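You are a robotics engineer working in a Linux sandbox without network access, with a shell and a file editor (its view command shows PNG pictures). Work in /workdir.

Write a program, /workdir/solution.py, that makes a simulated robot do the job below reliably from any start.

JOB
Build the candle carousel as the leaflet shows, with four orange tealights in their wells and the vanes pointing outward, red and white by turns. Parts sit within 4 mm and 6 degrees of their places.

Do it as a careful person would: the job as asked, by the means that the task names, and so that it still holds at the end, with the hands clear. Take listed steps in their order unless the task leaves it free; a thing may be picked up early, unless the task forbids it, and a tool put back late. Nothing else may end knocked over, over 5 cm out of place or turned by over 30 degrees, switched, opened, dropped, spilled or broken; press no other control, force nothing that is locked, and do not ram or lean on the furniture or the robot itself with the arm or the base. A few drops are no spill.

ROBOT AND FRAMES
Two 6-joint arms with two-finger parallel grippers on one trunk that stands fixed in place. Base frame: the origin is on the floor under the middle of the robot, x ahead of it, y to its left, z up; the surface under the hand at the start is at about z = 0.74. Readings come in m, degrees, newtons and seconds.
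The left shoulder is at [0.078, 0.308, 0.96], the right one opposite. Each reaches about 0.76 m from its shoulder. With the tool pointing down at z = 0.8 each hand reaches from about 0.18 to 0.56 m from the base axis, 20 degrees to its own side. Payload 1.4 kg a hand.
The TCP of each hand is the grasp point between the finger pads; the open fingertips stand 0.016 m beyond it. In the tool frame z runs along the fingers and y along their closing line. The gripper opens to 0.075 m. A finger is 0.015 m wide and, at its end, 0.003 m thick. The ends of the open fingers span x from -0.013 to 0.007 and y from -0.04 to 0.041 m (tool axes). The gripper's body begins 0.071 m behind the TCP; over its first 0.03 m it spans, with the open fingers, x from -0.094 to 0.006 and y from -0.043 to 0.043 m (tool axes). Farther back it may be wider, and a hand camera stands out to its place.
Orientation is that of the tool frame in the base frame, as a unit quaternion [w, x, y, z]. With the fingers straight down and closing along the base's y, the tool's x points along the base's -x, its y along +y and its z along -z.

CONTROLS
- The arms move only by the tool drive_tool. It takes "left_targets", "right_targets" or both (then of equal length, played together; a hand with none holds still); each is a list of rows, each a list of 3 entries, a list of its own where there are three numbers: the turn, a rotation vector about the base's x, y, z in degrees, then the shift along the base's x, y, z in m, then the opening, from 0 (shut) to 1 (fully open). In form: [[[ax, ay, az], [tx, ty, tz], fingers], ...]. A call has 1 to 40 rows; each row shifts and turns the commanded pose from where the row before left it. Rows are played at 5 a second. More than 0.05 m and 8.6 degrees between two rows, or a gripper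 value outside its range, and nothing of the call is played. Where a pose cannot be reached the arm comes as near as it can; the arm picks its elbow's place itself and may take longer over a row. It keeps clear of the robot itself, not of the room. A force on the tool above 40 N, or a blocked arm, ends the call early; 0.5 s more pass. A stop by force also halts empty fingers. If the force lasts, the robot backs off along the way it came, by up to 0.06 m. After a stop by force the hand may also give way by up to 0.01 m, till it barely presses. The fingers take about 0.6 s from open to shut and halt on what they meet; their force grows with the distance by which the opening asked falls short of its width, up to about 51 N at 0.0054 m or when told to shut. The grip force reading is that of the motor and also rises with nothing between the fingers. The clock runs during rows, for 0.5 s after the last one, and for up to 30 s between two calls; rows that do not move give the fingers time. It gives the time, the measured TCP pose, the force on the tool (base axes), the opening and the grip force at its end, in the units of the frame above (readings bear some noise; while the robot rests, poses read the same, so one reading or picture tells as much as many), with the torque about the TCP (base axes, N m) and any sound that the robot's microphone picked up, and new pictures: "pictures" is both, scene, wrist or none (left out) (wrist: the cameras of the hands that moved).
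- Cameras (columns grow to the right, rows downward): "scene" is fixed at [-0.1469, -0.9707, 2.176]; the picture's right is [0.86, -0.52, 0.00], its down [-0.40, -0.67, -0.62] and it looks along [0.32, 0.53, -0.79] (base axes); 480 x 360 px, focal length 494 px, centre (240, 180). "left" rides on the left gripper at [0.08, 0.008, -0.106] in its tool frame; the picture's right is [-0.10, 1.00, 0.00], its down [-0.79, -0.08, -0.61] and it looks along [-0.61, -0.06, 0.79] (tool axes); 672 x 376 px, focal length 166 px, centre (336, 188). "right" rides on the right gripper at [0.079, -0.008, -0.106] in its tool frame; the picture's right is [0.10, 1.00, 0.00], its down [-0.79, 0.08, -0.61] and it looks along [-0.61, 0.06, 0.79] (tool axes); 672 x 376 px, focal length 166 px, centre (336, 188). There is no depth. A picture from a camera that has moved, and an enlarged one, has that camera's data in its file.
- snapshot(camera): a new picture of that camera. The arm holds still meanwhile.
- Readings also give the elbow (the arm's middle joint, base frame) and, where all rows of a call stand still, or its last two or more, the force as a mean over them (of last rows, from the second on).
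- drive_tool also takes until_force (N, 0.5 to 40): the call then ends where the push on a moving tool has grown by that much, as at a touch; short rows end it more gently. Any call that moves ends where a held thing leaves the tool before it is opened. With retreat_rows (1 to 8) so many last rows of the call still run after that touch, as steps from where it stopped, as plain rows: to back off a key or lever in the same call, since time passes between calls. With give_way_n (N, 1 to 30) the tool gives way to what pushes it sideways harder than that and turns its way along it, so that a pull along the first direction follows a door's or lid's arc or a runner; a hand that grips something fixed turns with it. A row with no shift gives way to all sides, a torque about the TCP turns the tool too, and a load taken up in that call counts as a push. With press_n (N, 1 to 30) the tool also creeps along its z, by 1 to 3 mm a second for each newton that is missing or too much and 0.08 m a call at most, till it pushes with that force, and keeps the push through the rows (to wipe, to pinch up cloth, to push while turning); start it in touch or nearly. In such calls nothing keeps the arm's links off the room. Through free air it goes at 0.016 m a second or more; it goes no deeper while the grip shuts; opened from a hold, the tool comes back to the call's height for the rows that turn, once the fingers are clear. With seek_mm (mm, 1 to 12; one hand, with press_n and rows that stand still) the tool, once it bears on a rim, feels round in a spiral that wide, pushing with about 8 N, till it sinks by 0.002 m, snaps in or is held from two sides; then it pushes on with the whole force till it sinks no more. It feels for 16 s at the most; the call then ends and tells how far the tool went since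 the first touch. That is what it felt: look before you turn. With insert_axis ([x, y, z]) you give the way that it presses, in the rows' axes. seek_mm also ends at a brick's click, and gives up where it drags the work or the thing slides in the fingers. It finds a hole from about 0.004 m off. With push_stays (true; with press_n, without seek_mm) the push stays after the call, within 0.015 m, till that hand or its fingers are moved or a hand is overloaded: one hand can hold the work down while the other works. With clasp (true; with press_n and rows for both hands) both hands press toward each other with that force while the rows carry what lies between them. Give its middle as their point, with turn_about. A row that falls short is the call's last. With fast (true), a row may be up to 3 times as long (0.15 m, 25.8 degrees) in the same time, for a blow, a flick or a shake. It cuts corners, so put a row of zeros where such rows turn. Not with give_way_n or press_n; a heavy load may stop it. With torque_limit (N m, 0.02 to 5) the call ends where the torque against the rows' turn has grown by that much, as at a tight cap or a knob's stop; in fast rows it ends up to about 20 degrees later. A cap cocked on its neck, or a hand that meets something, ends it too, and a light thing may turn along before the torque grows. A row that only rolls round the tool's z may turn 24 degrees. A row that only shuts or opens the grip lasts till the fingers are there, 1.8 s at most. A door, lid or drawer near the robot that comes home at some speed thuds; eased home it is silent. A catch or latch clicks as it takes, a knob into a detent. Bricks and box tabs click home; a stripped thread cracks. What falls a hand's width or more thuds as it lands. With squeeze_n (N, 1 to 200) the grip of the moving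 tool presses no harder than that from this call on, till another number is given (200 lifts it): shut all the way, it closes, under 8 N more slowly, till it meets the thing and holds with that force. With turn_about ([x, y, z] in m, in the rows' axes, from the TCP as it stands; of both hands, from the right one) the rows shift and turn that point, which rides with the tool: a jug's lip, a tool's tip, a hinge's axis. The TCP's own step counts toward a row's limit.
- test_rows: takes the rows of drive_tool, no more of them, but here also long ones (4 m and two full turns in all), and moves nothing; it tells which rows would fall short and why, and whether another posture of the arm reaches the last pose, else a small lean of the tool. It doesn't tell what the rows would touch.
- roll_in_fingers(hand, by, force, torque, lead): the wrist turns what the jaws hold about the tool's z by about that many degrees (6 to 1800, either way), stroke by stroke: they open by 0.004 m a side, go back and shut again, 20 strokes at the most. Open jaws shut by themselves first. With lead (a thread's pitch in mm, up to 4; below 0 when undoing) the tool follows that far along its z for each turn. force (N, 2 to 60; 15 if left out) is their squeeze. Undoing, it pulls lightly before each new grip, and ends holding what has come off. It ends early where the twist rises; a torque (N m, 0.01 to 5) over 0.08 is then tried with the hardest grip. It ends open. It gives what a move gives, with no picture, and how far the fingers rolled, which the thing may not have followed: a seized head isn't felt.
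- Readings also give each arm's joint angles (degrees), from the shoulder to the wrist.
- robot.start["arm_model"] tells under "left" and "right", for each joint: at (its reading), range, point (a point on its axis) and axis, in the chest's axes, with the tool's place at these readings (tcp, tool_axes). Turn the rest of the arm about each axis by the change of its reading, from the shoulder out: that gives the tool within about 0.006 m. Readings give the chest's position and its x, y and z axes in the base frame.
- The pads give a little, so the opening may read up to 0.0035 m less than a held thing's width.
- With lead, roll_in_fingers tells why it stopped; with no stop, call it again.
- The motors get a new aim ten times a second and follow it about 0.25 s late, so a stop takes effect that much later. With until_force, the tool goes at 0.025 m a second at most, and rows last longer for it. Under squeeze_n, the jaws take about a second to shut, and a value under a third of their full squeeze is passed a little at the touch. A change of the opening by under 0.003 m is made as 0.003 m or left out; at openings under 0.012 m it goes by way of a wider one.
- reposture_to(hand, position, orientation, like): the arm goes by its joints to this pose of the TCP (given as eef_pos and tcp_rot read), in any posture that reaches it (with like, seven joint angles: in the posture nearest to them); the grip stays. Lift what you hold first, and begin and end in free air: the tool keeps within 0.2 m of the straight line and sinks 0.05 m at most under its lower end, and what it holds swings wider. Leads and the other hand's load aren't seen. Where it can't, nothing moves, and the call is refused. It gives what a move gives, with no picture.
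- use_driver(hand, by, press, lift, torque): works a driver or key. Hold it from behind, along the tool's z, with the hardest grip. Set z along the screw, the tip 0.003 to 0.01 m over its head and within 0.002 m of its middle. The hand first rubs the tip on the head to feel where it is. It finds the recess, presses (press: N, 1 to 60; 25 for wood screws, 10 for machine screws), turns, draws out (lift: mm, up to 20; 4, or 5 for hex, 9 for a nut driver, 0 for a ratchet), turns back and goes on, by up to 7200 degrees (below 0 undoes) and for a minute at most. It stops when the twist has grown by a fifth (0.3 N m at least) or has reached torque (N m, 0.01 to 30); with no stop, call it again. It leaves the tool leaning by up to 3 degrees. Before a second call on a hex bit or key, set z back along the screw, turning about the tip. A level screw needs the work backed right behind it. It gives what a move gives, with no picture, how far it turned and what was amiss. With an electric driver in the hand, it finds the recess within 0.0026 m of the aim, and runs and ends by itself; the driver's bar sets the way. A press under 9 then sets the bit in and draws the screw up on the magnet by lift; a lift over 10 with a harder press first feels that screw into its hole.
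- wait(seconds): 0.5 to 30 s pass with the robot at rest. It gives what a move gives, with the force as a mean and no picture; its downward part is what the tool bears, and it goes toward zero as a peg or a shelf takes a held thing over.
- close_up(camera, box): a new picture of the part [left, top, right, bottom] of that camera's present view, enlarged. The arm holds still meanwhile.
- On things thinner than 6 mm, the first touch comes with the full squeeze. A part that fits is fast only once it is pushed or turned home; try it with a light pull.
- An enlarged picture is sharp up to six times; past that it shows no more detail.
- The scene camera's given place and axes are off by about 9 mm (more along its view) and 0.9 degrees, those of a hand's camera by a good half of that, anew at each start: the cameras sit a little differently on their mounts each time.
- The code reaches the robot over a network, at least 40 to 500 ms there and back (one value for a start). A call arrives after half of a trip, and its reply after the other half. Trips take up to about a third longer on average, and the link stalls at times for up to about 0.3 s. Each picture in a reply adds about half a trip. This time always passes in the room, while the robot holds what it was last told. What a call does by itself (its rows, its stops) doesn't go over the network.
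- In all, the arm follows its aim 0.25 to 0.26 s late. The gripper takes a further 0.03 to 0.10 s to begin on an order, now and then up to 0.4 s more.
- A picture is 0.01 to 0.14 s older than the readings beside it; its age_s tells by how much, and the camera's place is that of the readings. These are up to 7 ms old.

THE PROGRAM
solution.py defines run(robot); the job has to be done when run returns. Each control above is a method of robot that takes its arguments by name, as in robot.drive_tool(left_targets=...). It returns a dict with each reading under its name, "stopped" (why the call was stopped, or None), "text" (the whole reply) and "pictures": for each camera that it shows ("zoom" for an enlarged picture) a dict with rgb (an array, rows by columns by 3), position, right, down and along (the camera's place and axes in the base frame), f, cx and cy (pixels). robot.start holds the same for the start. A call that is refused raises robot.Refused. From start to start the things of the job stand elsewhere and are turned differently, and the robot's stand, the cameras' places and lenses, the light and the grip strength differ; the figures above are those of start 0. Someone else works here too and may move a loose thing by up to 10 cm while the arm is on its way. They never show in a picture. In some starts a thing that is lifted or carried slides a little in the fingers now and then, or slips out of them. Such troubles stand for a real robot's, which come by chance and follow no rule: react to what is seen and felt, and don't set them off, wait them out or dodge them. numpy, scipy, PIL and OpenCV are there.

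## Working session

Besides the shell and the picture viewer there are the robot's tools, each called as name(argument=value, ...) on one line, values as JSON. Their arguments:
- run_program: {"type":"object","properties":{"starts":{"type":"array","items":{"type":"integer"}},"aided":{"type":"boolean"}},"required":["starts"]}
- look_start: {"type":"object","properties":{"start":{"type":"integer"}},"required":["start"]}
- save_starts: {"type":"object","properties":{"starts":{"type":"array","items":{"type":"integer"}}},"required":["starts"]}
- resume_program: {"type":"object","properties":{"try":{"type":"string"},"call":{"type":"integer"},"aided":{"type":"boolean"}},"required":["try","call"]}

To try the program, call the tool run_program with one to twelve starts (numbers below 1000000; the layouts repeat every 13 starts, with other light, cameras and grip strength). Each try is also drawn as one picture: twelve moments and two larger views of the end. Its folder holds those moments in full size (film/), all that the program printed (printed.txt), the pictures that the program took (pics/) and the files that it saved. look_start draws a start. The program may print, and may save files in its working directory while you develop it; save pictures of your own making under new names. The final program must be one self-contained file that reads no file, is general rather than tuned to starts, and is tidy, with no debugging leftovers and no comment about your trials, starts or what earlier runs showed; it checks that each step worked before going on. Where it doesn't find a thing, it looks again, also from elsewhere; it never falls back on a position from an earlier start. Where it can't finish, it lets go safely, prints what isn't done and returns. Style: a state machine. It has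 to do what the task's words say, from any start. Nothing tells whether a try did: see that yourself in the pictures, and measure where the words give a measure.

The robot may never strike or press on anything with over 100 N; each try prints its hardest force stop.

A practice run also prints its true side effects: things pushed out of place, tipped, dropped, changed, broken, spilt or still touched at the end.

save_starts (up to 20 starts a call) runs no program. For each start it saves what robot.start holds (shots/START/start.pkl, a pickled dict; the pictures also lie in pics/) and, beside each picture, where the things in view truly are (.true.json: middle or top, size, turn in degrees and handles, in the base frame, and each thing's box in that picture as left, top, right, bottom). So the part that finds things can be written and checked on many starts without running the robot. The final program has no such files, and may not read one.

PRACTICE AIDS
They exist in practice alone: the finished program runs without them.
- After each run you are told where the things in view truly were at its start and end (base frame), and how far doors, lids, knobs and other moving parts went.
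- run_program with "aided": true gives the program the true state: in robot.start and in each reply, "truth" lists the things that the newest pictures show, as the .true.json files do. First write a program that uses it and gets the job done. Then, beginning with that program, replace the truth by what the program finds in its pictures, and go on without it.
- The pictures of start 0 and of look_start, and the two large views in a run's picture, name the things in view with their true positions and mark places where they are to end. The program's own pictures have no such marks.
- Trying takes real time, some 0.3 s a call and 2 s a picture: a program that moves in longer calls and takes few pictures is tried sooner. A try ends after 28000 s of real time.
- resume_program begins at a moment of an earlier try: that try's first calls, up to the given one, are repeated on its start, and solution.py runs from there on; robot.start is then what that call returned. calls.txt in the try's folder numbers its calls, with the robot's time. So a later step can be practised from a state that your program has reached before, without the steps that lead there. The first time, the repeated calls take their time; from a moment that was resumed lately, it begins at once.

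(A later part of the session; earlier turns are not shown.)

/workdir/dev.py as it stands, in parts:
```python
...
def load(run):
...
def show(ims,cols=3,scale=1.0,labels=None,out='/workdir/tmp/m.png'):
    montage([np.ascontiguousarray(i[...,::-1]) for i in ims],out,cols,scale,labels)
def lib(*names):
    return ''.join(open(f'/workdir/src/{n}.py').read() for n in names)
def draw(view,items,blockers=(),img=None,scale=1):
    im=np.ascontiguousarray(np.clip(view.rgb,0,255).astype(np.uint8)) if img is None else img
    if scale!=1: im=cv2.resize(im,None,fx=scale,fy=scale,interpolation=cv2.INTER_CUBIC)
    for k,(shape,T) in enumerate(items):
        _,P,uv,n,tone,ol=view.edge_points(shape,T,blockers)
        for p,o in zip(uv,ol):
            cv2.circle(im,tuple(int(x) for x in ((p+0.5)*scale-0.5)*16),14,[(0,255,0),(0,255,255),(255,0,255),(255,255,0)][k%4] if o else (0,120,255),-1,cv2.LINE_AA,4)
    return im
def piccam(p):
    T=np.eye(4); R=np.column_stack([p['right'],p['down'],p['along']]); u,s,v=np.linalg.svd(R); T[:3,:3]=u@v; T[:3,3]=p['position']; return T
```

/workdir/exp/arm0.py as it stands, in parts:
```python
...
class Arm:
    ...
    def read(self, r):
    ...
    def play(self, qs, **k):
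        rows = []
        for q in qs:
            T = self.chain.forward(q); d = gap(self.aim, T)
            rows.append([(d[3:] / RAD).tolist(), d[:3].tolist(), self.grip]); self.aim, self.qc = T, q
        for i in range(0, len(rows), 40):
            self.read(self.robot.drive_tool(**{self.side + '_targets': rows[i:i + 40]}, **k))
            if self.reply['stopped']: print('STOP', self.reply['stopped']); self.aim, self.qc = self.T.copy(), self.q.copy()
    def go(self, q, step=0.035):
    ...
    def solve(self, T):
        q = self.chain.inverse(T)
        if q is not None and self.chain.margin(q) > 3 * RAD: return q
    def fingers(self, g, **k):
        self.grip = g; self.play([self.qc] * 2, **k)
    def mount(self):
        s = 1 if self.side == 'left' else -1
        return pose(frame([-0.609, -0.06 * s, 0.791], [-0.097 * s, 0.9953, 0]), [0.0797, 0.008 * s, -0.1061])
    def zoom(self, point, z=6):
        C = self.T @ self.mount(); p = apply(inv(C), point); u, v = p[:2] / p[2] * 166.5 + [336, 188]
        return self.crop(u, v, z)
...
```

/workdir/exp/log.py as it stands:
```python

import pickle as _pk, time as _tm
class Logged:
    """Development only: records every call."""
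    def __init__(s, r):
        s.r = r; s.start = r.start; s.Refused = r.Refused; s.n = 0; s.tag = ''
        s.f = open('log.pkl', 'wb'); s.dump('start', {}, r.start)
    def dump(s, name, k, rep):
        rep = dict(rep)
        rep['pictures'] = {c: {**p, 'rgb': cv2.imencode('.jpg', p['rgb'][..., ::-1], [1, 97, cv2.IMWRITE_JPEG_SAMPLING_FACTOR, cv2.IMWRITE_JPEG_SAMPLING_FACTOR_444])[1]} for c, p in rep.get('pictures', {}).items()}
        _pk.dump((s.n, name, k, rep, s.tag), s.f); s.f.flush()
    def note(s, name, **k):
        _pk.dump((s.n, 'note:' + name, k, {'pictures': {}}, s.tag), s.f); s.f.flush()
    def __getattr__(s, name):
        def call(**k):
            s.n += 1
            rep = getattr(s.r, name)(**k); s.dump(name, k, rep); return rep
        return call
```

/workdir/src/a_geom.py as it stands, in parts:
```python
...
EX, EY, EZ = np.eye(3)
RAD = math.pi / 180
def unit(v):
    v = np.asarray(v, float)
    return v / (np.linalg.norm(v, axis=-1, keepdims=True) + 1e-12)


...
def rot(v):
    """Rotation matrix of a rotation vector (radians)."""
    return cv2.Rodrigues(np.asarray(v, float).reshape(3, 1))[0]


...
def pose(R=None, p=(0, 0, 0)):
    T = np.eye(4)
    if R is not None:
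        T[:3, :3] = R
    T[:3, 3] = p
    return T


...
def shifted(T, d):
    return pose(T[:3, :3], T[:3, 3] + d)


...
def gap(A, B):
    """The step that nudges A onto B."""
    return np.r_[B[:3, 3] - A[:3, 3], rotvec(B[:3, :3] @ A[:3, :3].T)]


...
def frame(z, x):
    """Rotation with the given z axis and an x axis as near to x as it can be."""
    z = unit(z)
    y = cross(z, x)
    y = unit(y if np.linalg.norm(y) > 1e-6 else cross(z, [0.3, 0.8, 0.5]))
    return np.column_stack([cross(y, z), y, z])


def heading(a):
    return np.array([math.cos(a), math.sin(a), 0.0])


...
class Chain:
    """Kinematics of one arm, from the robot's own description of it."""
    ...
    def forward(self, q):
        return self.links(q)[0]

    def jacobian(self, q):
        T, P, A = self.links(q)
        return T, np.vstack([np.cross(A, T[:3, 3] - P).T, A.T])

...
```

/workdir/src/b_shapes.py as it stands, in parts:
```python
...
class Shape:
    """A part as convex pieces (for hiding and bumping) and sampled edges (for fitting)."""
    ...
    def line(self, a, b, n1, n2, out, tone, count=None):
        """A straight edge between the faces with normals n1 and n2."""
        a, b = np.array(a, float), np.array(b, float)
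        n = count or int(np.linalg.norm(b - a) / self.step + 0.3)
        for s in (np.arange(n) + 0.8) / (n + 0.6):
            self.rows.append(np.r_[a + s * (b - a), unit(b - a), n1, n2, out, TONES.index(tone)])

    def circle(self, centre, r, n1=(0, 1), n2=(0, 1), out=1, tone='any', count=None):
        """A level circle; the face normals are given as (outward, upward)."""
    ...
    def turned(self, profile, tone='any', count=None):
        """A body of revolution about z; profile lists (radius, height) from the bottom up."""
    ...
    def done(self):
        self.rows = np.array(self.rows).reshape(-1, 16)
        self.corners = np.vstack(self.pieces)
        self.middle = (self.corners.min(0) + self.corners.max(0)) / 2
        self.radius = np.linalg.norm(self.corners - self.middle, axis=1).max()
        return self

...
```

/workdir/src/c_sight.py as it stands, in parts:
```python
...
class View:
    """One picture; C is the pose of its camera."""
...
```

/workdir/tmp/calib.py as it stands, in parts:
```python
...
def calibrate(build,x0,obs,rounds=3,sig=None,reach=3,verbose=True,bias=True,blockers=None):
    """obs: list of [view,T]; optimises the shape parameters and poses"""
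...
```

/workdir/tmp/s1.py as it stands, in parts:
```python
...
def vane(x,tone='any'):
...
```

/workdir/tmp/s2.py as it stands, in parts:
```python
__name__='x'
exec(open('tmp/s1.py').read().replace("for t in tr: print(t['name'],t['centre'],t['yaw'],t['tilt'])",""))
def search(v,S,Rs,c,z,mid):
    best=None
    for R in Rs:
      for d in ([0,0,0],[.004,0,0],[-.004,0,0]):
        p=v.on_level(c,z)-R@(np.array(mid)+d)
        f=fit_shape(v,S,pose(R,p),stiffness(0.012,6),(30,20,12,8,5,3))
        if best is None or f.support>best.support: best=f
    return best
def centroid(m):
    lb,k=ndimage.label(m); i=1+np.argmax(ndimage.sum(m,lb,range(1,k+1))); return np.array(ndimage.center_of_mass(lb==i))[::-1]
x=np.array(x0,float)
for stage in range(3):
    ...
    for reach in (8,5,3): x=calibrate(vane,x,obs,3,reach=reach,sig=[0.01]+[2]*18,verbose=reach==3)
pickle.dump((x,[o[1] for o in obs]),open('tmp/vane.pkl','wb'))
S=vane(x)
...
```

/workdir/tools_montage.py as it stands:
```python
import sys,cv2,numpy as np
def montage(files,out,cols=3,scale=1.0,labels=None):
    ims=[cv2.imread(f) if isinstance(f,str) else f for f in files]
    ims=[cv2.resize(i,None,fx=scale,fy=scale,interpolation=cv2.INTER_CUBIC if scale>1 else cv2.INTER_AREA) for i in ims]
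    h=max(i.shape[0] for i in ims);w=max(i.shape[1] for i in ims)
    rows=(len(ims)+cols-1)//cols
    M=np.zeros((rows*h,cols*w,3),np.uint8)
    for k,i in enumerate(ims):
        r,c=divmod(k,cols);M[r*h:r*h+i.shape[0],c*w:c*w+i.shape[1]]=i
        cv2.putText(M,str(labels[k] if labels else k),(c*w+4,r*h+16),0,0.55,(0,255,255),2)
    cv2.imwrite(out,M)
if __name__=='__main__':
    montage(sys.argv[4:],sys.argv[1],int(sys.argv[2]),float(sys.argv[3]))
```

View /workdir/tmp/m.png

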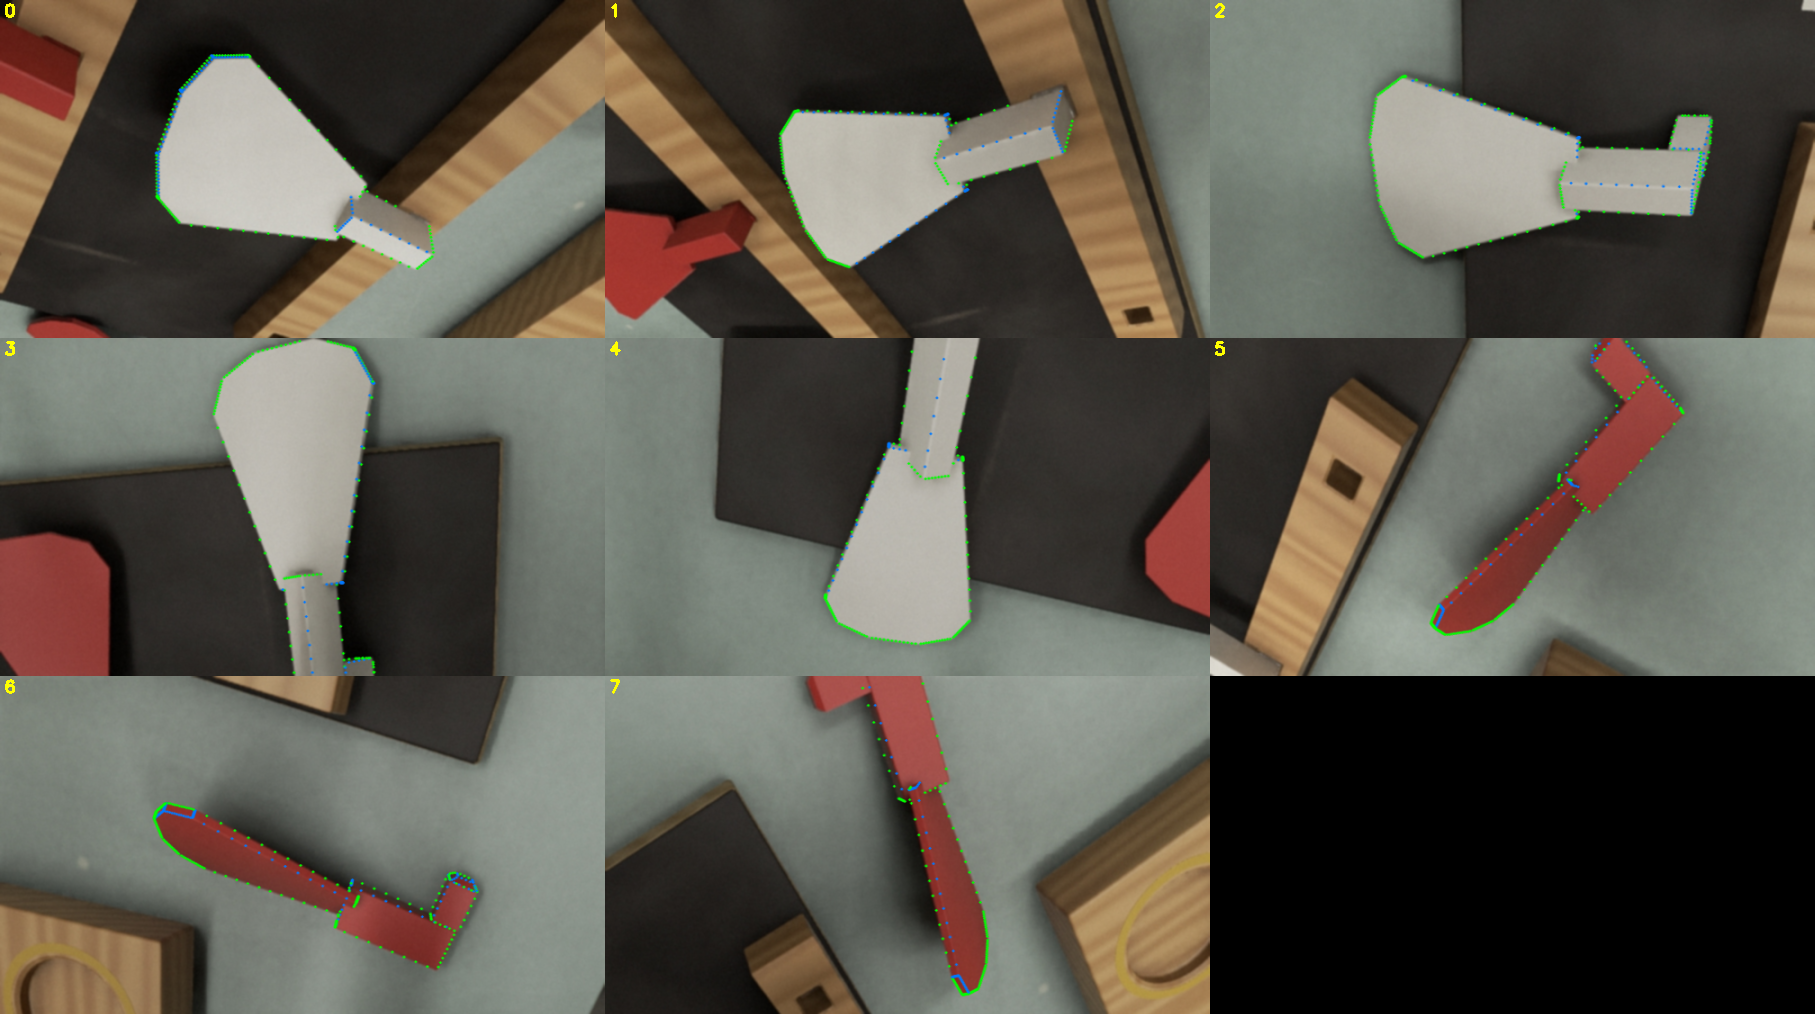

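```bash
cd /workdir && cat > tmp/s3.py <<'E'
__name__='x'
exec(open('tmp/s1.py').read().replace("for t in tr: print(t['name'],t['centre'],t['yaw'],t['tilt'])",""))
exec(open('tmp/s2.py').read().split("x=np.array(x0,float)")[0].split('\n',2)[2])
x,Ts=pickle.load(open('tmp/vane.pkl','rb'))
rack=Shape(); rack.box((-0.01,-0.02,-0.02),(0.01,0.02,-0.0003)); rack.done()
obs=[[View(P[n],piccam(P[n])),T,[(rack,T)] if n<50 else ()] for n,T in zip((29,32,35,38,41,44,47,59,62,65,50,53,56),Ts) if n not in(29,62)]
x=calibrate(vane,[-4,28.5,4,12.4,4,4,11.5,14,1.6,6.2,30,2,26,9,72,22,80,18,8],obs,4,reach=3,sig=[0.001,1,1,1,0.001,0.001]+[1]*13)
def tree(x):
    x=np.array(x)*1e-3; s=Shape()
    rt,zt,r1,z1,z1b,r2,z2,z2b,r3,z3,z3b,r4,z4,r5,ch=x
    s.turned([(rt,0),(rt,zt),(r1,zt),(r1,z1),(r2,z1b),(r2,z2),(r3,z2b),(r3,z3),(r4,z3b),(r4,z4),(r5,0.076)],'any',24)
    s.circle(np.zeros(3),ch,(0,-1),(0,-1),count=16)
    return s.done()
t0=[11,13,23,24,28,18,38,42,13.5,52,56,8.5,70,5,5.5]
for st in range(2):
  S=tree(t0); obs=[]
  for n in (69,72,75):
    v=View(P[n],piccam(P[n])); c=centroid(v.rgb[...,1]>1.3*v.rgb[...,0])
    Rs=[frame(heading(a*RAD)*0.96-0.276*EZ,EZ) for a in range(0,360,20)]
    b=search(v,S,Rs,c,0.758,[0,0,0.034]); print(n,b.support,b.T[:3,2]); obs.append([v,b.T])
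  for reach in(12,8,5,3): t0=calibrate(tree,t0,obs,3,reach=reach,sig=[3]*15,verbose=reach==3)
ims=[draw(o[0],[(tree(t0),o[1])]) for o in obs]
def hub(x):
    r,rt,zt,hr,ha,hb,cr,ci,cz=np.array(x)*1e-3; s=Shape()
    s.turned([(r,-0.03),(r,-zt),(rt,0)],'any',60)
    for k in range(6):
        e,f=heading(k*math.pi/3),heading(k*math.pi/3+math.pi/2)
        c=[(hr+a*ha)*e+b*hb*f for a,b in((-1,-1),(1,-1),(1,1),(-1,1))]
        for i in range(4): s.line(c[i],c[(i+1)%4],EZ,EZ,c[i]+c[(i+1)%4]-2*hr*e,'dark',5)
    s.circle(np.zeros(3),cr,count=16); s.circle(-cz*EZ,ci,count=16)
    return s.done()
h0=[28.7,27.5,1.2,21,4.3,4.3,4.2,3.2,1]
for st in range(2):
  S=hub(h0); obs=[]
  for n,c in ((90,(365,270)),(93,(410,270))):
    v=View(P[n],piccam(P[n]))
    Rs=[rot(heading(t*RAD)*0.2)@rot(EZ*a*RAD) for a in range(0,60,12) for t in range(0,360,90)]
    b=search(v,S,Rs,np.array(c),0.776,[0,0,0]); print(n,b.support,b.T[:3,2]); obs.append([v,b.T])
  for reach in(8,5,3): h0=calibrate(hub,h0,obs,3,reach=reach,sig=[1]*9,verbose=reach==3)
ims+=[draw(o[0],[(hub(h0),o[1])]) for o in obs]
show(ims+[P[96]['rgb'],P[99]['rgb'],P[79]['rgb'],P[83]['rgb']],3,0.9)
E
./py tmp/s3.py
```

```text
[-4.   28.77  4.06 12.57  4.    4.   11.85 13.35  1.5   6.26 29.59  2.17 26.04  9.19 71.89 22.05 79.95 18.02  7.97] 
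 sd [0.   0.06 0.03 0.08 0.   0.   0.1  0.13 0.19 0.07 0.32 0.09 0.06 0.03 0.08 0.04 0.06 0.07 0.1 ] rms 0.28
69 0.6644591611479028 [-0.2616 -0.9404 -0.2174]
72 0.65 [-0.2232 -0.9345 -0.2774]
75 0.5925110132158591 [-0.2525 -0.9431 -0.2165]
[11.92 11.95 24.85 21.98 27.93 19.83 37.98 43.89 14.84 54.   59.77  9.87 70.    4.88 11.93] 
 sd [0.04 0.07 0.05 0.08 0.11 0.05 0.1  0.12 0.04 0.11 0.13 0.04 0.12 0.14 0.12] rms 0.245
69 0.9853249475890985 [-0.2285 -0.9305 -0.2863]
72 0.9827213822894169 [-0.2327 -0.9318 -0.2786]
75 1.0 [-0.2254 -0.9299 -0.2905]
[11.92 11.95 24.85 21.98 27.93 19.83 37.98 43.89 14.84 54.01 59.77  9.86 69.99  4.88 11.93] 
 sd [0.04 0.07 0.05 0.08 0.11 0.05 0.1  0.12 0.04 0.11 0.14 0.04 0.12 0.14 0.12] rms 0.246
90 0.8896551724137931 [ 0.1866 -0.0508  0.9811]
93 0.847457627118644 [ 0.1804 -0.0466  0.9825]
[29.76 28.74  1.06 21.58  4.28  4.28  4.34  3.2   1.  ] 
 sd [0.06 0.07 0.04 0.05 0.04 0.04 0.07 1.   1.  ] rms 0.177
90 0.9977011494252873 [ 0.1874 -0.05    0.981 ]
93 1.0 [ 0.1814 -0.0466  0.9823]
[29.76 28.74  1.06 21.58  4.27  4.28  4.34  3.2   1.  ] 
 sd [0.06 0.07 0.04 0.05 0.04 0.04 0.07 1.   1.  ] rms 0.176
```

View /workdir/tmp/m.png

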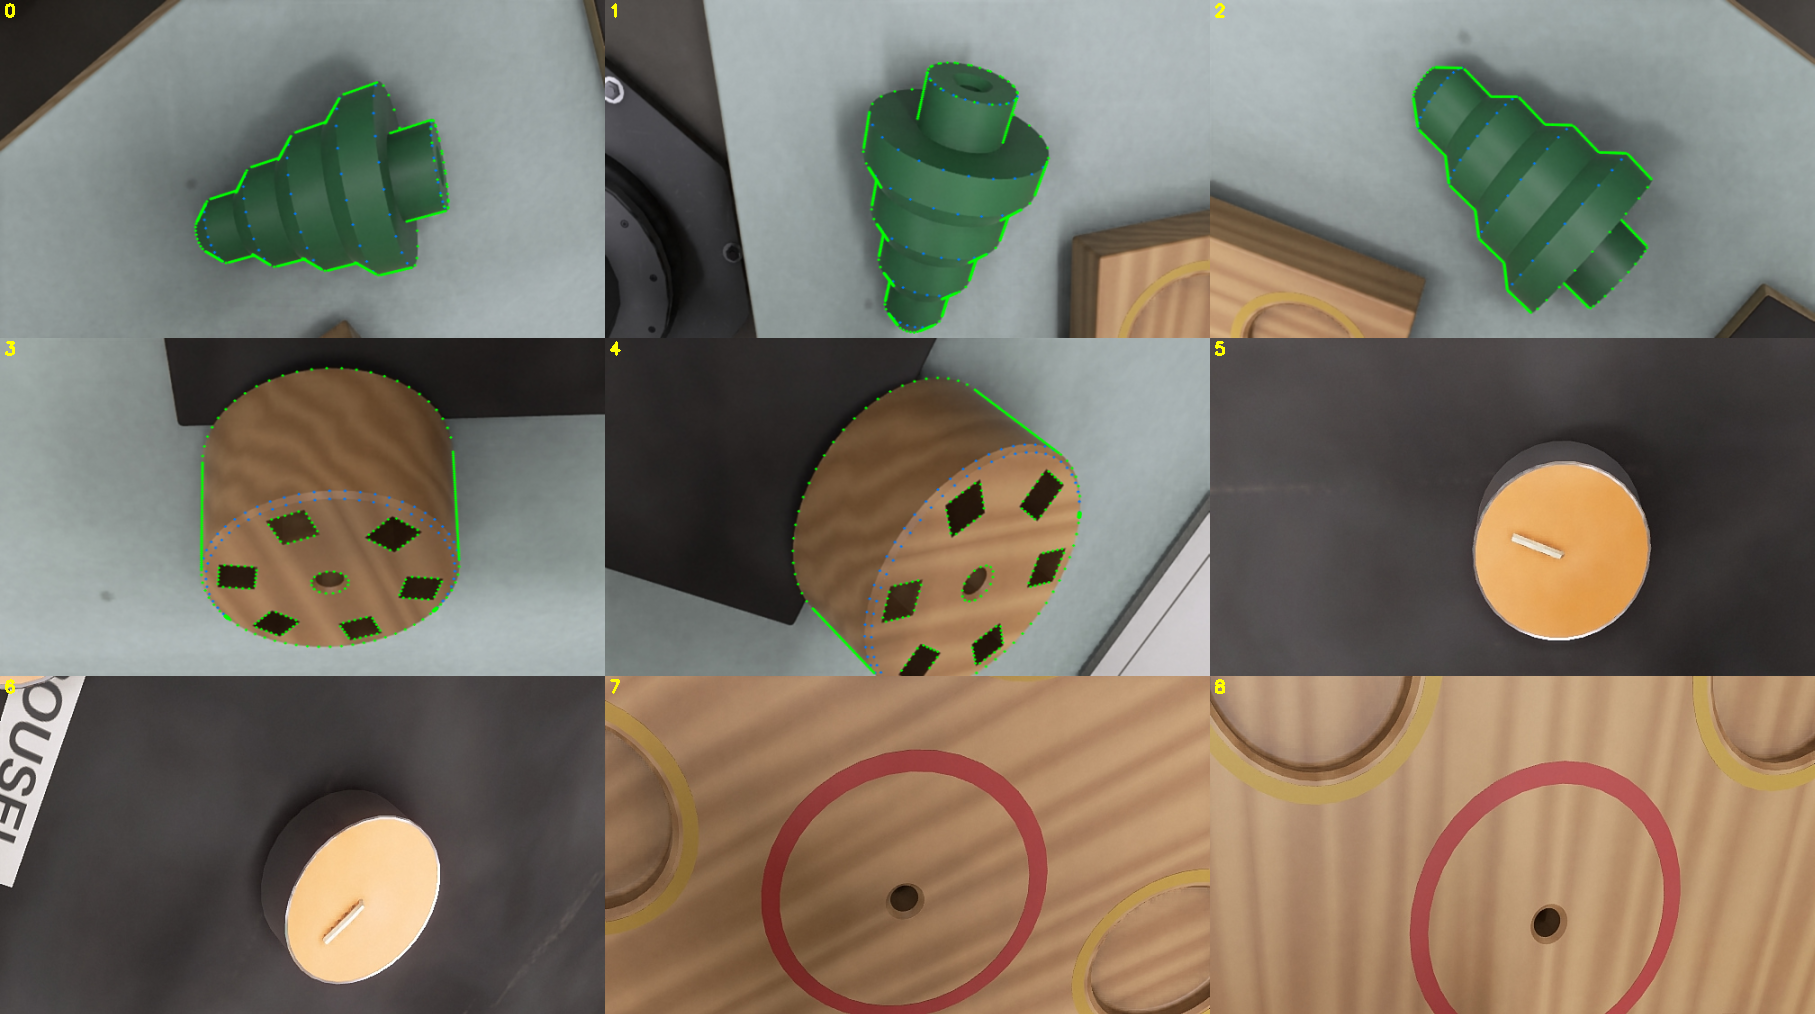

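```bash
cd /workdir && cat > exp/e4.py <<'E'

class Arm2(Arm):
    def __init__(s, robot, side):
        super().__init__(robot, side)
    def track(s, qs, gain=1.0):
        q0, lead, rows, way = s.q.copy(), s.qc - s.q, [], np.zeros(6)
        last = s.q
        for q in qs:
            d = q - last; last = q
            moving = np.abs(d) > 0.015 * RAD
            way = np.where(moving, np.sign(d), way)
            lead = np.where(moving, np.where(d > 0, s.edge[0], s.edge[1]), lead)
            rows.append(q + lead)
        full = []; c = s.qc
        for r in rows:
            g = gap(s.chain.forward(c), s.chain.forward(r))
            n = int(max(np.linalg.norm(g[:3]) / 0.04, np.linalg.norm(g[3:]) / (7.5 * RAD))) + 1
            full += [c + (r - c) * (i + 1) / n for i in range(n)]; c = r
        c0 = s.qc.copy(); e0 = s.edge.copy()
        s.play(full + [full[-1]])
        moved = (s.q - q0) * way > 0.05 * RAD
        now = s.qc - s.q
        for j in range(6):
            k = 0 if way[j] > 0 else 1
            if way[j] and (moved[j] or abs(s.q[j] - q0[j]) > 2 * RAD): s.edge[k, j] = now[j]
            elif way[j]: s.edge[k, j] = now[j]
        s.robot.note('track', q0=q0, c0=c0, q=s.q, c=s.qc, want=qs[-1], way=way, edge=e0, force=s.reply[s.side + '_wrist_force'], torque=s.reply[s.side + '_wrist_torque'])
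    def to(s, q):
        g = gap(s.T, s.chain.forward(q))
        n = int(max(np.linalg.norm(g[:3]) / 0.025, np.linalg.norm(g[3:]) / (5 * RAD), np.abs(q - s.q).max() / (6 * RAD))) + 2
        u = np.arange(1, n + 1) / n
        s.track([s.q + (q - s.q) * (0.5 - 0.5 * math.cos(math.pi * a)) for a in u])
    def settle(s, T, n=3):
        q = s.solve(T); errs = []
        for i in range(n):
            s.to(q); g = gap(s.chain.forward(s.q), T); errs.append(np.linalg.norm(g[:3]) * 1e3)
        return np.round(errs, 2)

def run(robot):
    robot = Logged(robot)
    L, R = Arm2(robot, 'left'), Arm2(robot, 'right')
    rng = np.random.default_rng(1)
    for p, yaw, pitch in (([0.42, -0.2, 0.93], 0, 10), ([0.45, 0.0, 0.95], 30, 35), ([0.35, -0.3, 0.86], 70, 0), ([0.5, -0.1, 0.9], 20, 30)):
        T = pose(rot(EZ * yaw * RAD) @ rot(-EY * pitch * RAD) @ frame(-EZ, -EX), p)
        robot.tag = 'big'; print('big', R.settle(T, 4))
        for i in range(5):
            T = shifted(T, np.r_[rng.normal(size=2) * 0.0015, -0.004 * (i % 2)])
            robot.tag = 'small'; print('  small', R.settle(T))
    if robot.start['pictures']['scene']['f'] and not VIEWS(robot): return
    p = np.array([0.40, -0.06, 0.93])
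    R.to(R.solve(pose(frame(-EZ, -EX), p)))
    for look, yaws in (([0, -1, -0.15], (0, 90, -80)), ([0.3, -1, -0.9], (0,))):
        d = unit(look); Rl = frame(d, -EZ); Rl = Rl @ rot(EY * 15 * RAD)
        q = None
        for Rl in (frame(d, -EZ) @ rot(EY * 15 * RAD), frame(d, EZ) @ rot(EY * 15 * RAD), frame(d, -EX) @ rot(EY * 15 * RAD)):
            T = pose(Rl, p + [0.02, 0, 0.07] - d * 0.33 - Rl @ L.mount()[:3, 3]); q = L.solve(T)
            if q is not None: break
        if q is None: print('no view', look); continue
        L.to(q)
        for yaw in yaws:
            R.settle(pose(frame(-EZ, -heading(yaw * RAD)), p), 2)
            robot.tag = f'grip {yaw}'
            for g in (1, 0.15):
                R.fingers(g)
                if g == 1: L.zoom(p + [0, 0, 0.08], 1.8)
                L.zoom(p + [0, 0, 0.025], 6)

def VIEWS(robot):
    return True
E
cat src/a_geom.py exp/log.py exp/arm0.py exp/e4.py > solution.py && python -c "import ast;ast.parse(open('solution.py').read())"
```

```text
(no output)
```

run_program(starts=[2,6])

```text
start 2: the program ran to its end; ended at 154 s after 99 calls; force stops 0; side effects: none; picture: runs/009_start2/film.png
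truly, at the start (base frame, m): carousel base middle [0.464, 0.003, 0.753], turned 104.0 degrees; spindle middle [0.554, 0.387, 0.826], turned -89.0 degrees; wooden tree middle [0.38, 0.208, 0.787], turned -10.0 degrees; vane hub middle [0.606, 0.223, 0.761], turned -103.0 degrees; finial middle [0.554, 0.317, 0.786], turned -89.0 degrees; orange tealight middle [0.341, 0.359, 0.756], turned 18.0 degrees; orange tealight middle [0.335, 0.285, 0.756], turned -49.0 degrees; orange tealight middle [0.478, 0.383, 0.756], turned 145.0 degrees; orange tealight middle [0.426, 0.322, 0.756], turned -86.0 degrees; red vane middle [0.34, -0.179, 0.755], turned 135.0 degrees; white vane middle [0.446, -0.18, 0.765], turned -89.0 degrees; red vane middle [0.454, -0.328, 0.753], turned -114.0 degrees; white vane middle [0.356, -0.27, 0.76], turned -14.0 degrees; red vane middle [0.602, -0.169, 0.747], turned -98.0 degrees; white vane middle [0.528, -0.291, 0.765], turned -89.0 degrees; vane board middle [0.443, -0.238, 0.752], turned -89.0 degrees
truly, at the end (base frame, m): carousel base middle [0.464, 0.003, 0.753], turned 104.0 degrees; spindle middle [0.554, 0.387, 0.826], turned -89.0 degrees; wooden tree middle [0.38, 0.208, 0.787], turned -10.0 degrees; finial middle [0.554, 0.317, 0.786], turned -89.0 degrees; orange tealight middle [0.341, 0.359, 0.756], turned 18.0 degrees; orange tealight middle [0.335, 0.285, 0.756], turned -49.0 degrees; orange tealight middle [0.478, 0.383, 0.756], turned 145.0 degrees; orange tealight middle [0.426, 0.322, 0.756], turned -86.0 degrees; red vane middle [0.34, -0.179, 0.755], turned 135.0 degrees; white vane middle [0.446, -0.18, 0.765], turned -89.0 degrees; red vane middle [0.454, -0.328, 0.753], turned -114.0 degrees; white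 vane middle [0.356, -0.27, 0.76], turned -14.0 degrees; red vane middle [0.602, -0.169, 0.747], turned -98.0 degrees; white vane middle [0.528, -0.291, 0.765], turned -89.0 degrees; vane board middle [0.443, -0.238, 0.752], turned -89.0 degrees; spindle board middle [0.46, 0.308, 0.755], turned -89.0 degrees
big [1.26 3.67 1.05 2.46]
  small [2.37 0.93 1.42]
  small [2.   3.64 1.89]
  small [1.52 3.74 1.01]
  small [4.4  1.94 0.8 ]
  small [1.88 1.82 2.42]
big [4.78 3.38 4.81 2.47]
  small [2.38 2.49 6.22]
  small [1.58 3.29 1.89]
  small [0.77 0.44 0.3 ]
  small [2.86 3.22 2.06]
  small [1.36 2.89 3.66]
big [2.49 1.93 3.52 3.07]
  small [1.11 1.32 1.23]
  small [1.97 1.42 0.57]
  small [1.19 0.18 0.9 ]
  small [3.29 1.53 0.74]
  small [0.53 0.45 0.94]
big [3.42 6.16 4.88 5.02]
  small [1.06 2.22 2.39]
  small [3.47 2.19 2.88]
  small [1.31 1.31 0.81]
  small [1.33 1.41 0.67]
  small [1.99 0.95 2.14]
no view [0.3, -1, -0.9]

start 6: the program ran to its end; ended at 146 s after 99 calls; force stops 0; side effects: none; picture: runs/009_start6/film.png
truly, at the start (base frame, m): carousel base middle [0.369, 0.014, 0.753], turned 104.0 degrees; spindle middle [0.508, 0.386, 0.826], turned -92.0 degrees; wooden tree middle [0.468, 0.224, 0.787], turned 156.0 degrees; vane hub middle [0.308, 0.226, 0.764], turned -26.0 degrees; finial middle [0.505, 0.316, 0.786], turned -92.0 degrees; orange tealight middle [0.401, 0.427, 0.755], turned -55.0 degrees; orange tealight middle [0.358, 0.342, 0.756], turned 86.0 degrees; orange tealight middle [0.468, 0.415, 0.756], turned 8.0 degrees; orange tealight middle [0.444, 0.342, 0.756], turned 122.0 degrees; red vane middle [0.322, -0.123, 0.753], turned -158.0 degrees; white vane middle [0.414, -0.187, 0.765], turned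 -90.0 degrees; red vane middle [0.414, -0.299, 0.765], turned -90.0 degrees; white vane middle [0.288, -0.313, 0.752], turned -164.0 degrees; red vane middle [0.539, -0.176, 0.757], turned 121.0 degrees; white vane middle [0.494, -0.299, 0.765], turned -90.0 degrees; vane board middle [0.41, -0.245, 0.752], turned -90.0 degrees
truly, at the end (base frame, m): carousel base middle [0.369, 0.014, 0.753], turned 104.0 degrees; spindle middle [0.508, 0.386, 0.826], turned -92.0 degrees; wooden tree middle [0.468, 0.224, 0.787], turned 156.0 degrees; vane hub middle [0.308, 0.226, 0.764], turned -26.0 degrees; finial middle [0.505, 0.316, 0.786], turned -92.0 degrees; orange tealight middle [0.401, 0.427, 0.755], turned -55.0 degrees; orange tealight middle [0.358, 0.342, 0.756], turned 86.0 degrees; orange tealight middle [0.468, 0.415, 0.756], turned 8.0 degrees; orange tealight middle [0.444, 0.342, 0.756], turned 122.0 degrees; red vane middle [0.322, -0.123, 0.753], turned -158.0 degrees; white vane middle [0.414, -0.187, 0.765], turned -90.0 degrees; red vane middle [0.414, -0.299, 0.765], turned -90.0 degrees; white vane middle [0.283, -0.389, 0.749], turned 159.0 degrees; red vane middle [0.539, -0.176, 0.757], turned 121.0 degrees; white vane middle [0.494, -0.299, 0.765], turned -90.0 degrees; vane board middle [0.41, -0.245, 0.752], turned -90.0 degrees
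big [1.54 3.77 1.82 2.06]
  small [0.35 1.69 1.07]
  small [3.9  3.41 0.2 ]
  small [1.32 1.63 1.16]
  small [1.97 1.75 1.11]
  small [0.52 0.31 1.33]
big [4.84 2.37 1.38 2.33]
  small [0.8  1.13 1.09]
  small [2.5  5.07 2.23]
  small [1.11 0.66 0.36]
  small [0.27 1.32 1.94]
  small [0.94 1.43 2.57]
big [3.91 1.91 3.23 1.73]
  small [2.   1.16 0.79]
  small [1.94 1.71 0.59]
  small [1.33 0.31 1.12]
  small [0.99 0.63 0.37]
  small [0.71 0.73 1.07]
big [4.21 0.92 1.98 0.93]
  small [2.44 3.21 2.89]
  small [1.59 1.28 1.74]
  small [1.36 2.31 3.08]
  small [3.29 2.22 3.45]
  small [2.   1.76 2.79]
no view [0.3, -1, -0.9]
```

```bash
cd /workdir && cat > tmp/c1.py <<'E'
from dev import *
exec(lib('a_geom'))
L=load('runs/009_start2')
N=[(k,t) for n,name,k,r,t in L if name=='note:track']
np.set_printoptions(precision=2,floatmode='fixed',formatter={'float':lambda x:f'{x:5.2f}'})
for k,t in N[:40]:
    f=lambda a:np.clip(a/RAD,-9.99,9.99)
    print(t[0],'ask',f(k['want']-k['q0'])[:5],'dc',f(k['c']-k['c0'])[:5],'dq',f(k['q']-k['q0'])[:5],'c-q',f(k['c']-k['q'])[:5])
E
./py tmp/c1.py
```

```text
b ask [-9.99  8.85 -4.84 -9.99  3.77] dc [-9.99  9.99 -6.34 -9.99  4.77] dq [-9.99  8.94 -4.81 -9.99  3.80] c-q [-0.39  1.41 -1.53 -1.12  0.96]
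b ask [ 0.11 -0.09 -0.03 -0.12 -0.04] dc [ 1.00 -3.30 -0.03 -0.12 -2.00] dq [ 0.33 -0.16 -0.39 -0.23 -0.33] c-q [ 0.28 -1.72 -1.17 -1.02 -0.71]
b ask [-0.22  0.08  0.36  0.10  0.29] dc [-0.89  3.21  2.53  2.12  1.96] dq [-0.30  0.18  0.35  0.16  0.40] c-q [-0.31  1.32  1.01  0.94  0.85]
b ask [ 0.08 -0.10  0.01 -0.06 -0.12] dc [ 0.67 -3.14  0.01 -2.02 -1.67] dq [ 0.30 -0.16  0.29 -0.05 -0.28] c-q [ 0.06 -1.66  0.74 -1.04 -0.55]
s ask [-0.06  0.25 -0.54  0.07  0.19] dc [-0.43  3.22 -2.45  2.04  1.58] dq [-0.29  0.13 -0.16 -0.02  0.20] c-q [-0.08  1.43 -1.56  1.02  0.83]
s ask [ 0.23  0.11 -0.38  0.09 -0.02] dc [ 0.37  0.11 -0.38  0.09 -0.02] dq [ 0.30  0.12 -0.56  0.22  0.06] c-q [-0.00  1.42 -1.38  0.89  0.75]
s ask [-0.07 -0.01  0.18 -0.13 -0.08] dc [-0.14 -0.01  2.57 -2.06 -1.38] dq [-0.08  0.30  0.02 -0.06 -0.28] c-q [-0.06  1.12  1.17 -1.10 -0.35]
s ask [-0.29 -0.21  0.94 -0.96  0.15] dc [-0.29 -2.99  0.94 -0.96  1.33] dq [-0.10 -0.11  0.49 -0.52  0.19] c-q [-0.25 -1.76  1.62 -1.54  0.79]
s ask [-0.18 -0.10  0.45 -0.43 -0.04] dc [-0.18 -0.10  0.45 -0.43 -1.18] dq [-0.02 -0.06  1.16 -1.13 -0.09] c-q [-0.41 -1.80  0.91 -0.84 -0.31]
s ask [-0.17 -0.04 -0.71  0.70  0.04] dc [-0.17 -0.04 -3.00  2.43  1.14] dq [-0.15 -0.05 -0.29  0.32  0.13] c-q [-0.43 -1.80 -1.79  1.27  0.70]
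s ask [ 0.03  0.34 -0.89  0.52 -0.08] dc [ 0.03  3.56 -0.89  0.52 -1.09] dq [ 0.03  0.33 -0.99  0.28 -0.13] c-q [-0.44  1.43 -1.69  1.51 -0.26]
s ask [-0.00  0.01  0.10  0.24  0.05] dc [-0.00  0.01  2.70  0.24  1.01] dq [-0.02  0.00  0.69  0.19  0.19] c-q [-0.42  1.43  0.33  1.56  0.56]
s ask [ 0.01  0.00 -0.59  0.05 -0.14] dc [ 0.01  0.00 -2.60  0.05 -0.96] dq [-0.02  0.36 -0.92  0.50 -0.19] c-q [-0.38  1.07 -1.36  1.11 -0.21]
s ask [ 0.19 -0.37  1.26 -1.36  0.08] dc [ 0.57 -3.23  2.94 -3.31  0.85] dq [ 0.19 -0.19  0.36 -1.17  0.09] c-q [-0.00 -1.97  1.23 -1.04  0.55]
s ask [ 0.00 -0.17  0.90 -0.20 -0.01] dc [ 0.00 -0.17  0.90 -0.20 -0.01] dq [-0.01 -0.01  1.11 -0.46  0.02] c-q [ 0.00 -2.13  1.02 -0.78  0.51]
s ask [ 0.01 -0.16 -0.21  0.26 -0.04] dc [ 0.01 -0.16 -2.58  2.15 -0.76] dq [ 0.12 -0.18 -0.13  0.06 -0.11] c-q [-0.11 -2.11 -1.43  1.31 -0.14]
s ask [-0.07  0.17 -0.28  0.27  0.08] dc [-0.39  3.70 -0.28  0.27  0.76] dq [-0.28  0.58 -0.89  0.61  0.08] c-q [-0.23  1.02 -0.82  0.97  0.55]
s ask [ 0.21 -0.41  0.61 -0.35 -0.00] dc [ 0.43 -3.54  2.45 -2.09 -0.00] dq [ 0.16 -0.18 -0.00 -0.00 -0.01] c-q [ 0.04 -2.34  1.63 -1.12  0.55]
s ask [ 0.05 -0.23  0.61 -0.34  0.00] dc [ 0.05 -0.23  0.61 -0.34  0.00] dq [ 0.11 -0.71  1.09 -0.29  0.02] c-q [-0.01 -1.87  1.15 -1.17  0.53]
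b ask [ 9.99  3.44 -6.14 -9.99  2.32] dc [ 9.99  6.33 -8.12 -9.99  2.34] dq [ 9.99  2.66 -4.79 -9.99  1.88] c-q [ 0.37  1.80 -2.17 -0.76  0.98]
b ask [ 0.39  0.78 -1.35  0.42  0.44] dc [ 0.39  0.78 -1.35  2.14  0.44] dq [ 0.32  0.75 -1.60  0.06  0.18] c-q [ 0.44  1.82 -1.92  1.32  1.24]
b ask [ 0.07  0.03  0.25  0.36  0.25] dc [ 0.07  0.03  3.32  0.36  0.25] dq [ 0.03  0.46  0.40  0.43  0.44] c-q [ 0.48  1.39  1.01  1.25  1.05]
b ask [ 0.04 -0.44 -0.15 -0.07 -0.18] dc [ 0.04 -3.69 -3.07 -2.08 -1.37] dq [ 0.22 -0.17 -0.61 -0.04 -0.21] c-q [ 0.30 -2.13 -1.46 -0.79 -0.11]
s ask [-0.10 -0.14  0.27  0.03  0.07] dc [-0.63 -0.14  2.73  2.08  1.24] dq [-0.21 -0.09  0.25  0.45  0.21] c-q [-0.11 -2.18  1.02  0.83  0.92]
s ask [ 0.12 -0.05  0.01 -0.42 -0.13] dc [ 0.53 -0.05  0.01 -2.04 -1.16] dq [ 0.20 -0.07  0.25 -0.24 -0.19] c-q [ 0.22 -2.15  0.78 -0.97 -0.05]
s ask [-0.08  0.03 -0.23 -0.17  0.06] dc [-0.41  0.03 -2.48 -0.17  1.03] dq [-0.15 -0.03 -1.09  0.00  0.18] c-q [-0.04 -2.09 -0.61 -1.14  0.80]
s ask [ 0.13 -0.08  1.98 -1.15 -0.08] dc [ 0.39 -0.14  3.60 -1.15 -0.93] dq [ 0.22 -0.38  2.22 -1.28 -0.10] c-q [ 0.13 -1.85  0.77 -1.02 -0.04]
s ask [-0.09  0.30 -0.25  0.13  0.01] dc [-0.26  3.98 -1.63  1.98  0.01] dq [-0.04  0.49  0.07 -0.10  0.00] c-q [-0.09  1.63 -0.93  1.06 -0.02]
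s ask [-0.05 -0.20 -0.32  0.23  0.01] dc [-0.05 -3.68 -0.32  0.23  0.01] dq [-0.15 -0.11 -0.11  0.08 -0.09] c-q [ 0.01 -1.94 -1.13  1.21  0.07]
s ask [ 0.25 -0.09 -0.21  0.16  0.19] dc [ 0.37 -0.09 -0.21  0.16  0.91] dq [ 0.18 -0.07 -0.18  0.19  0.15] c-q [ 0.21 -1.96 -1.16  1.18  0.83]
s ask [ 0.08 -0.02 -0.03 -0.03  0.03] dc [ 0.08 -0.02 -0.03 -0.03  0.03] dq [ 0.01 -0.01 -0.07  0.04  0.01] c-q [ 0.27 -1.97 -1.12  1.12  0.86]
s ask [ 0.07 -0.01  0.04 -0.07  0.03] dc [ 0.07 -0.01  1.94 -2.20  0.03] dq [ 0.03 -0.02  0.07 -0.12  0.02] c-q [ 0.31 -1.96  0.75 -0.96  0.86]
s ask [-0.02  0.07  0.81 -0.84 -0.03] dc [-0.02  3.65  0.81 -0.84 -0.03] dq [ 0.24  0.70  0.10 -0.48  0.10] c-q [ 0.05  0.99  1.46 -1.32  0.73]
s ask [-0.25 -0.64  0.72 -0.36 -0.13] dc [-0.30 -3.59  0.72 -0.36 -0.90] dq [-0.16 -0.15  0.51 -0.23 -0.19] c-q [-0.09 -2.45  1.67 -1.45  0.02]
s ask [-0.09 -0.49  0.20 -0.13  0.06] dc [-0.09 -0.49  0.20 -0.13  0.89] dq [ 0.02 -0.19  0.10 -0.07  0.17] c-q [-0.20 -2.75  1.77 -1.50  0.74]
s ask [-0.06 -0.56  0.50 -0.18 -0.08] dc [-0.06 -0.56  0.50 -0.18 -0.80] dq [-0.10 -0.90  0.88 -0.29 -0.10] c-q [-0.17 -2.40  1.39 -1.40  0.04]
s ask [ 0.04  0.34 -0.38  0.11  0.02] dc [ 0.51  3.74 -2.90  2.69  0.02] dq [ 0.22  0.13  0.23 -0.11  0.01] c-q [ 0.13  1.21 -1.73  1.40  0.05]
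s ask [-0.18  0.22 -0.61  0.22  0.01] dc [-0.47  0.22 -0.61  0.22  0.01] dq [-0.19  0.19 -1.23  0.57  0.02] c-q [-0.15  1.24 -1.11  1.05  0.04]
b ask [-9.99 -9.99  9.99  9.99 -5.12] dc [-9.99 -9.99  9.99  9.99 -5.12] dq [-9.99 -9.99  9.99  9.99 -4.13] c-q [-0.44 -1.86  0.73  1.33 -0.95]
b ask [-0.29  0.54 -0.66  0.29 -0.99] dc [-0.29  3.64 -2.50  0.29 -0.99] dq [-0.06  0.98 -0.71  0.39 -0.69] c-q [-0.68  0.79 -1.06  1.23 -1.25]
```

```bash
cd /workdir && cat > tmp/c2.py <<'E'
from dev import *
exec(lib('a_geom'))
for run in ('runs/009_start2','runs/009_start6'):
    L=load(run); s=L[0][3]; ch=Chain(s['arm_model']['right'],pose(np.array(s['chest axes']).T,s['chest position']))
    N=[k for n,name,k,r,t in L if name=='note:track'][:76]
    tau=np.array([ch.jacobian(k['q'])[1].T@np.r_[k['force'],k['torque']] for k in N]); e=np.array([(k['c']-k['q'])/RAD for k in N])
    for j in range(6):
        A=np.c_[e[:,j],np.ones(len(e))]; c=np.linalg.lstsq(A,tau[:,j],rcond=None)[0]; r=tau[:,j]-A@c
        print(j,'kp',round(c[0]/RAD,1),'off',c[1].round(2),'res Nm',r.std().round(3),'res deg',(r.std()/abs(c[0])).round(2))
    print(np.c_[e[:20,2],tau[:20,2],e[:20,3],tau[:20,3]].T.round(2))
print([r['text'] for n,name,k,r,t in L if name=='drive_tool'][5])
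E
./py tmp/c2.py; head -30 runs/009_start2/calls.txt | cut -c1-200
```

```text
0 kp -44.5 off -0.07 res Nm 0.225 res deg 0.29
1 kp 2.5 off 0.34 res Nm 1.156 res deg 26.06
2 kp -105.1 off 0.18 res Nm 1.17 res deg 0.64
3 kp 39.7 off 0.26 res Nm 1.544 res deg 2.23
4 kp -2.8 off -0.02 res Nm 0.132 res deg 2.68
5 kp -6.4 off -0.02 res Nm 0.113 res deg 1.01
[[-1.53 -1.17  1.01  0.74 -1.56 -1.38  1.17  1.62  0.91 -1.79 -1.69  0.33 -1.36  1.23  1.02 -1.43 -0.82  1.63  1.15 -2.17]
 [ 3.04  0.44 -0.54 -2.31  3.37  3.68 -0.89 -2.28 -2.99  1.07  3.11 -0.47  3.64 -3.   -3.13  1.44  3.5  -3.02 -3.14  3.54]
 [-1.12 -1.02  0.94 -1.04  1.02  0.89 -1.1  -1.54 -0.84  1.27  1.51  1.56  1.11 -1.04 -0.78  1.31  0.97 -1.12 -1.17 -0.76]
 [ 2.27 -0.32  0.13 -1.76  2.16  2.49  0.02 -1.95 -2.29  0.07  2.24  0.17  2.41 -2.29 -2.27  0.19  2.54 -2.23 -2.48  2.73]]
0 kp -40.3 off -0.03 res Nm 0.243 res deg 0.35
1 kp 7.2 off 0.19 res Nm 1.059 res deg 8.43
2 kp -117.3 off -0.24 res Nm 1.11 res deg 0.54
3 kp 26.7 off 0.22 res Nm 1.568 res deg 3.37
4 kp -0.9 off 0.0 res Nm 0.134 res deg 8.84
5 kp -5.6 off -0.02 res Nm 0.109 res deg 1.1
[[-1.41  0.14 -1.48 -1.48 -1.36  0.23  0.41  1.24  0.5  -1.23 -0.8   0.92  0.88  0.55 -1.06 -0.9  -1.05 -1.15 -1.02 -1.12]
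 [ 2.92 -3.21  3.11  3.17  3.32  1.33 -1.69 -2.91 -1.82  3.16  3.54 -1.5  -2.97 -2.89  0.75  1.42  1.33  2.29  3.52  3.77]
 [-1.44 -0.82  1.49  1.57  1.42 -0.9  -1.01 -1.66 -1.14  1.26  0.74 -1.55 -1.29 -1.18  1.26  0.92 -0.93  1.38  0.95 -1.82]
 [ 2.16 -2.55  2.01  2.19  2.29  1.36 -1.33 -2.08 -1.48  2.12  2.35 -1.17 -2.04 -1.99 -0.3   0.2   1.15  1.46  2.28  2.92]]
clock: 8.9
left_eef_pos: [0.3008, 0.1402, 1.0224]
left_tcp_rot: [0.001, 0.008, 1.0, -0.011]
left_wrist_force: [0.1, 0.4, 0.3]
left_wrist_torque: [-0.01, 0.0, -0.02]
left_gripper_width: 0.0751
left_gripper_force: 0.1
left_joint angles: [28.9, 12.2, 0.0, 81.4, 85.7, 88.9, 28.0]
left_elbow: [0.126, 0.2631, 1.2182]
right_eef_pos: [0.4201, -0.1976, 0.9288]
right_tcp_rot: [0.085, -0.002, 0.996, 0.001]
right_wrist_force: [-4.8, -2.4, 0.7]
right_wrist_torque: [-0.08, 0.05, 0.1]
right_gripper_width: 0.0751
right_gripper_force: 0.0
right_joint angles: [15.2, 23.7, 0.0, 86.5, 60.3, 92.5, 14.9]
right_elbow: [0.1821, -0.2671, 1.2019]
right joints allow a turn about the tool's z of: [100.0, -140.0]
chest position: [0.0001, -0.0002, 0.9599]
chest axes: [[1.0, 0.0, 0.0], [0.0, 1.0, 0.0], [0.0, 0.0, 1.0]]
1 2.3 s drive_tool
2 3.7 s drive_tool
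3 5.3 s drive_tool
4 6.7 s drive_tool
5 8.0 s drive_tool
6 9.4 s drive_tool
7 10.8 s drive_tool
8 12.2 s drive_tool
9 13.6 s drive_tool
10 15.0 s drive_tool
11 16.4 s drive_tool
12 17.8 s drive_tool
13 19.2 s drive_tool
14 20.6 s drive_tool
15 21.9 s drive_tool
16 23.3 s drive_tool
17 24.7 s drive_tool
18 26.1 s drive_tool
19 27.5 s drive_tool
20 30.5 s drive_tool
21 31.9 s drive_tool
22 33.3 s drive_tool
23 34.9 s drive_tool
24 36.3 s drive_tool
25 37.6 s drive_tool
26 39.0 s drive_tool
27 40.4 s drive_tool
28 41.8 s drive_tool
29 43.2 s drive_tool
30 44.6 s drive_tool
```

```bash
cd /workdir && cat > exp/e5.py <<'E'

def run(robot):
    robot = Logged(robot)
    R = Arm(robot, 'right')
    T = pose(rot(EZ * 20 * RAD) @ rot(-EY * 25 * RAD) @ frame(-EZ, -EX), [0.45, -0.15, 0.96])
    q0 = R.solve(T); R.go(q0)
    w = np.array([1, 1, -1, 1, 1, 1]) * RAD
    def play(tag, offs):
        R.play([q0 + w * o for o in offs])
        robot.note(tag, c=(R.qc - q0) / w, q=(R.q - q0) / w)
    play('pre', [-2, -4, -4, -2, 0, 1, 2])
    for i in range(14): play('up', [2 + 0.15 * (i + 1)])
    for i in range(3): R.read(robot.wait(seconds=1)); robot.note('wait', c=(R.qc - q0) / w, q=(R.q - q0) / w)
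    for i in range(22): play('down', [4.1 - 0.3 * (i + 1)])
    for name, ramp in (('fast', [-1, 2]), ('mid', [-2.8, -1.6, -0.4, 0.8, 2]), ('slow', list(np.linspace(-4, 2, 13)[1:])), ('ease', [-2, 0, 1.0, 1.5, 1.8, 2])):
        for e in (0, 0, 0, 0.1, 0.2, 0.3):
            play(name, [-1, -4, -4, -4] + [r + e for r in ramp] + [2 + e])
    for name, amp, n in (('dither1', 3.0, 10), ('dither2', 3.0, 5)):
        for e in (0, 0, 0.1, 0.2, 0.3):
            offs = []
            for k in range(n): offs += [e + amp * (1 - k / n) * (-1) ** k] * 2
            play(name, offs + [e])
E
cat src/a_geom.py exp/log.py exp/arm0.py exp/e5.py > solution.py
cat > tmp/c3.py <<'E'
from dev import *
np.set_printoptions(precision=2,floatmode='fixed',formatter={'float':lambda x:f'{x:5.2f}'})
for n,name,k,r,t in load(sorted(glob.glob('runs/*'))[-1]):
    if name.startswith('note'): print(f'{name[5:]:8s}',f"{k['c'][0]:5.2f}",k['c']-k['q'])
E
cat > tmp/g2.py <<'E'
from dev import *
L=load('runs/009_start6'); ims=[];lab=[]
for n,name,k,r,t in L:
    if name=='close_up':
        p=r['pictures']['zoom']; ims.append(((p['rgb']/255.)**0.6*255).astype(np.uint8)); lab.append(f"{n} {t} {p['f']:.0f}")
show(ims,3,0.95,lab)
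E
./py tmp/g2.py
```

```text
(no output)
```

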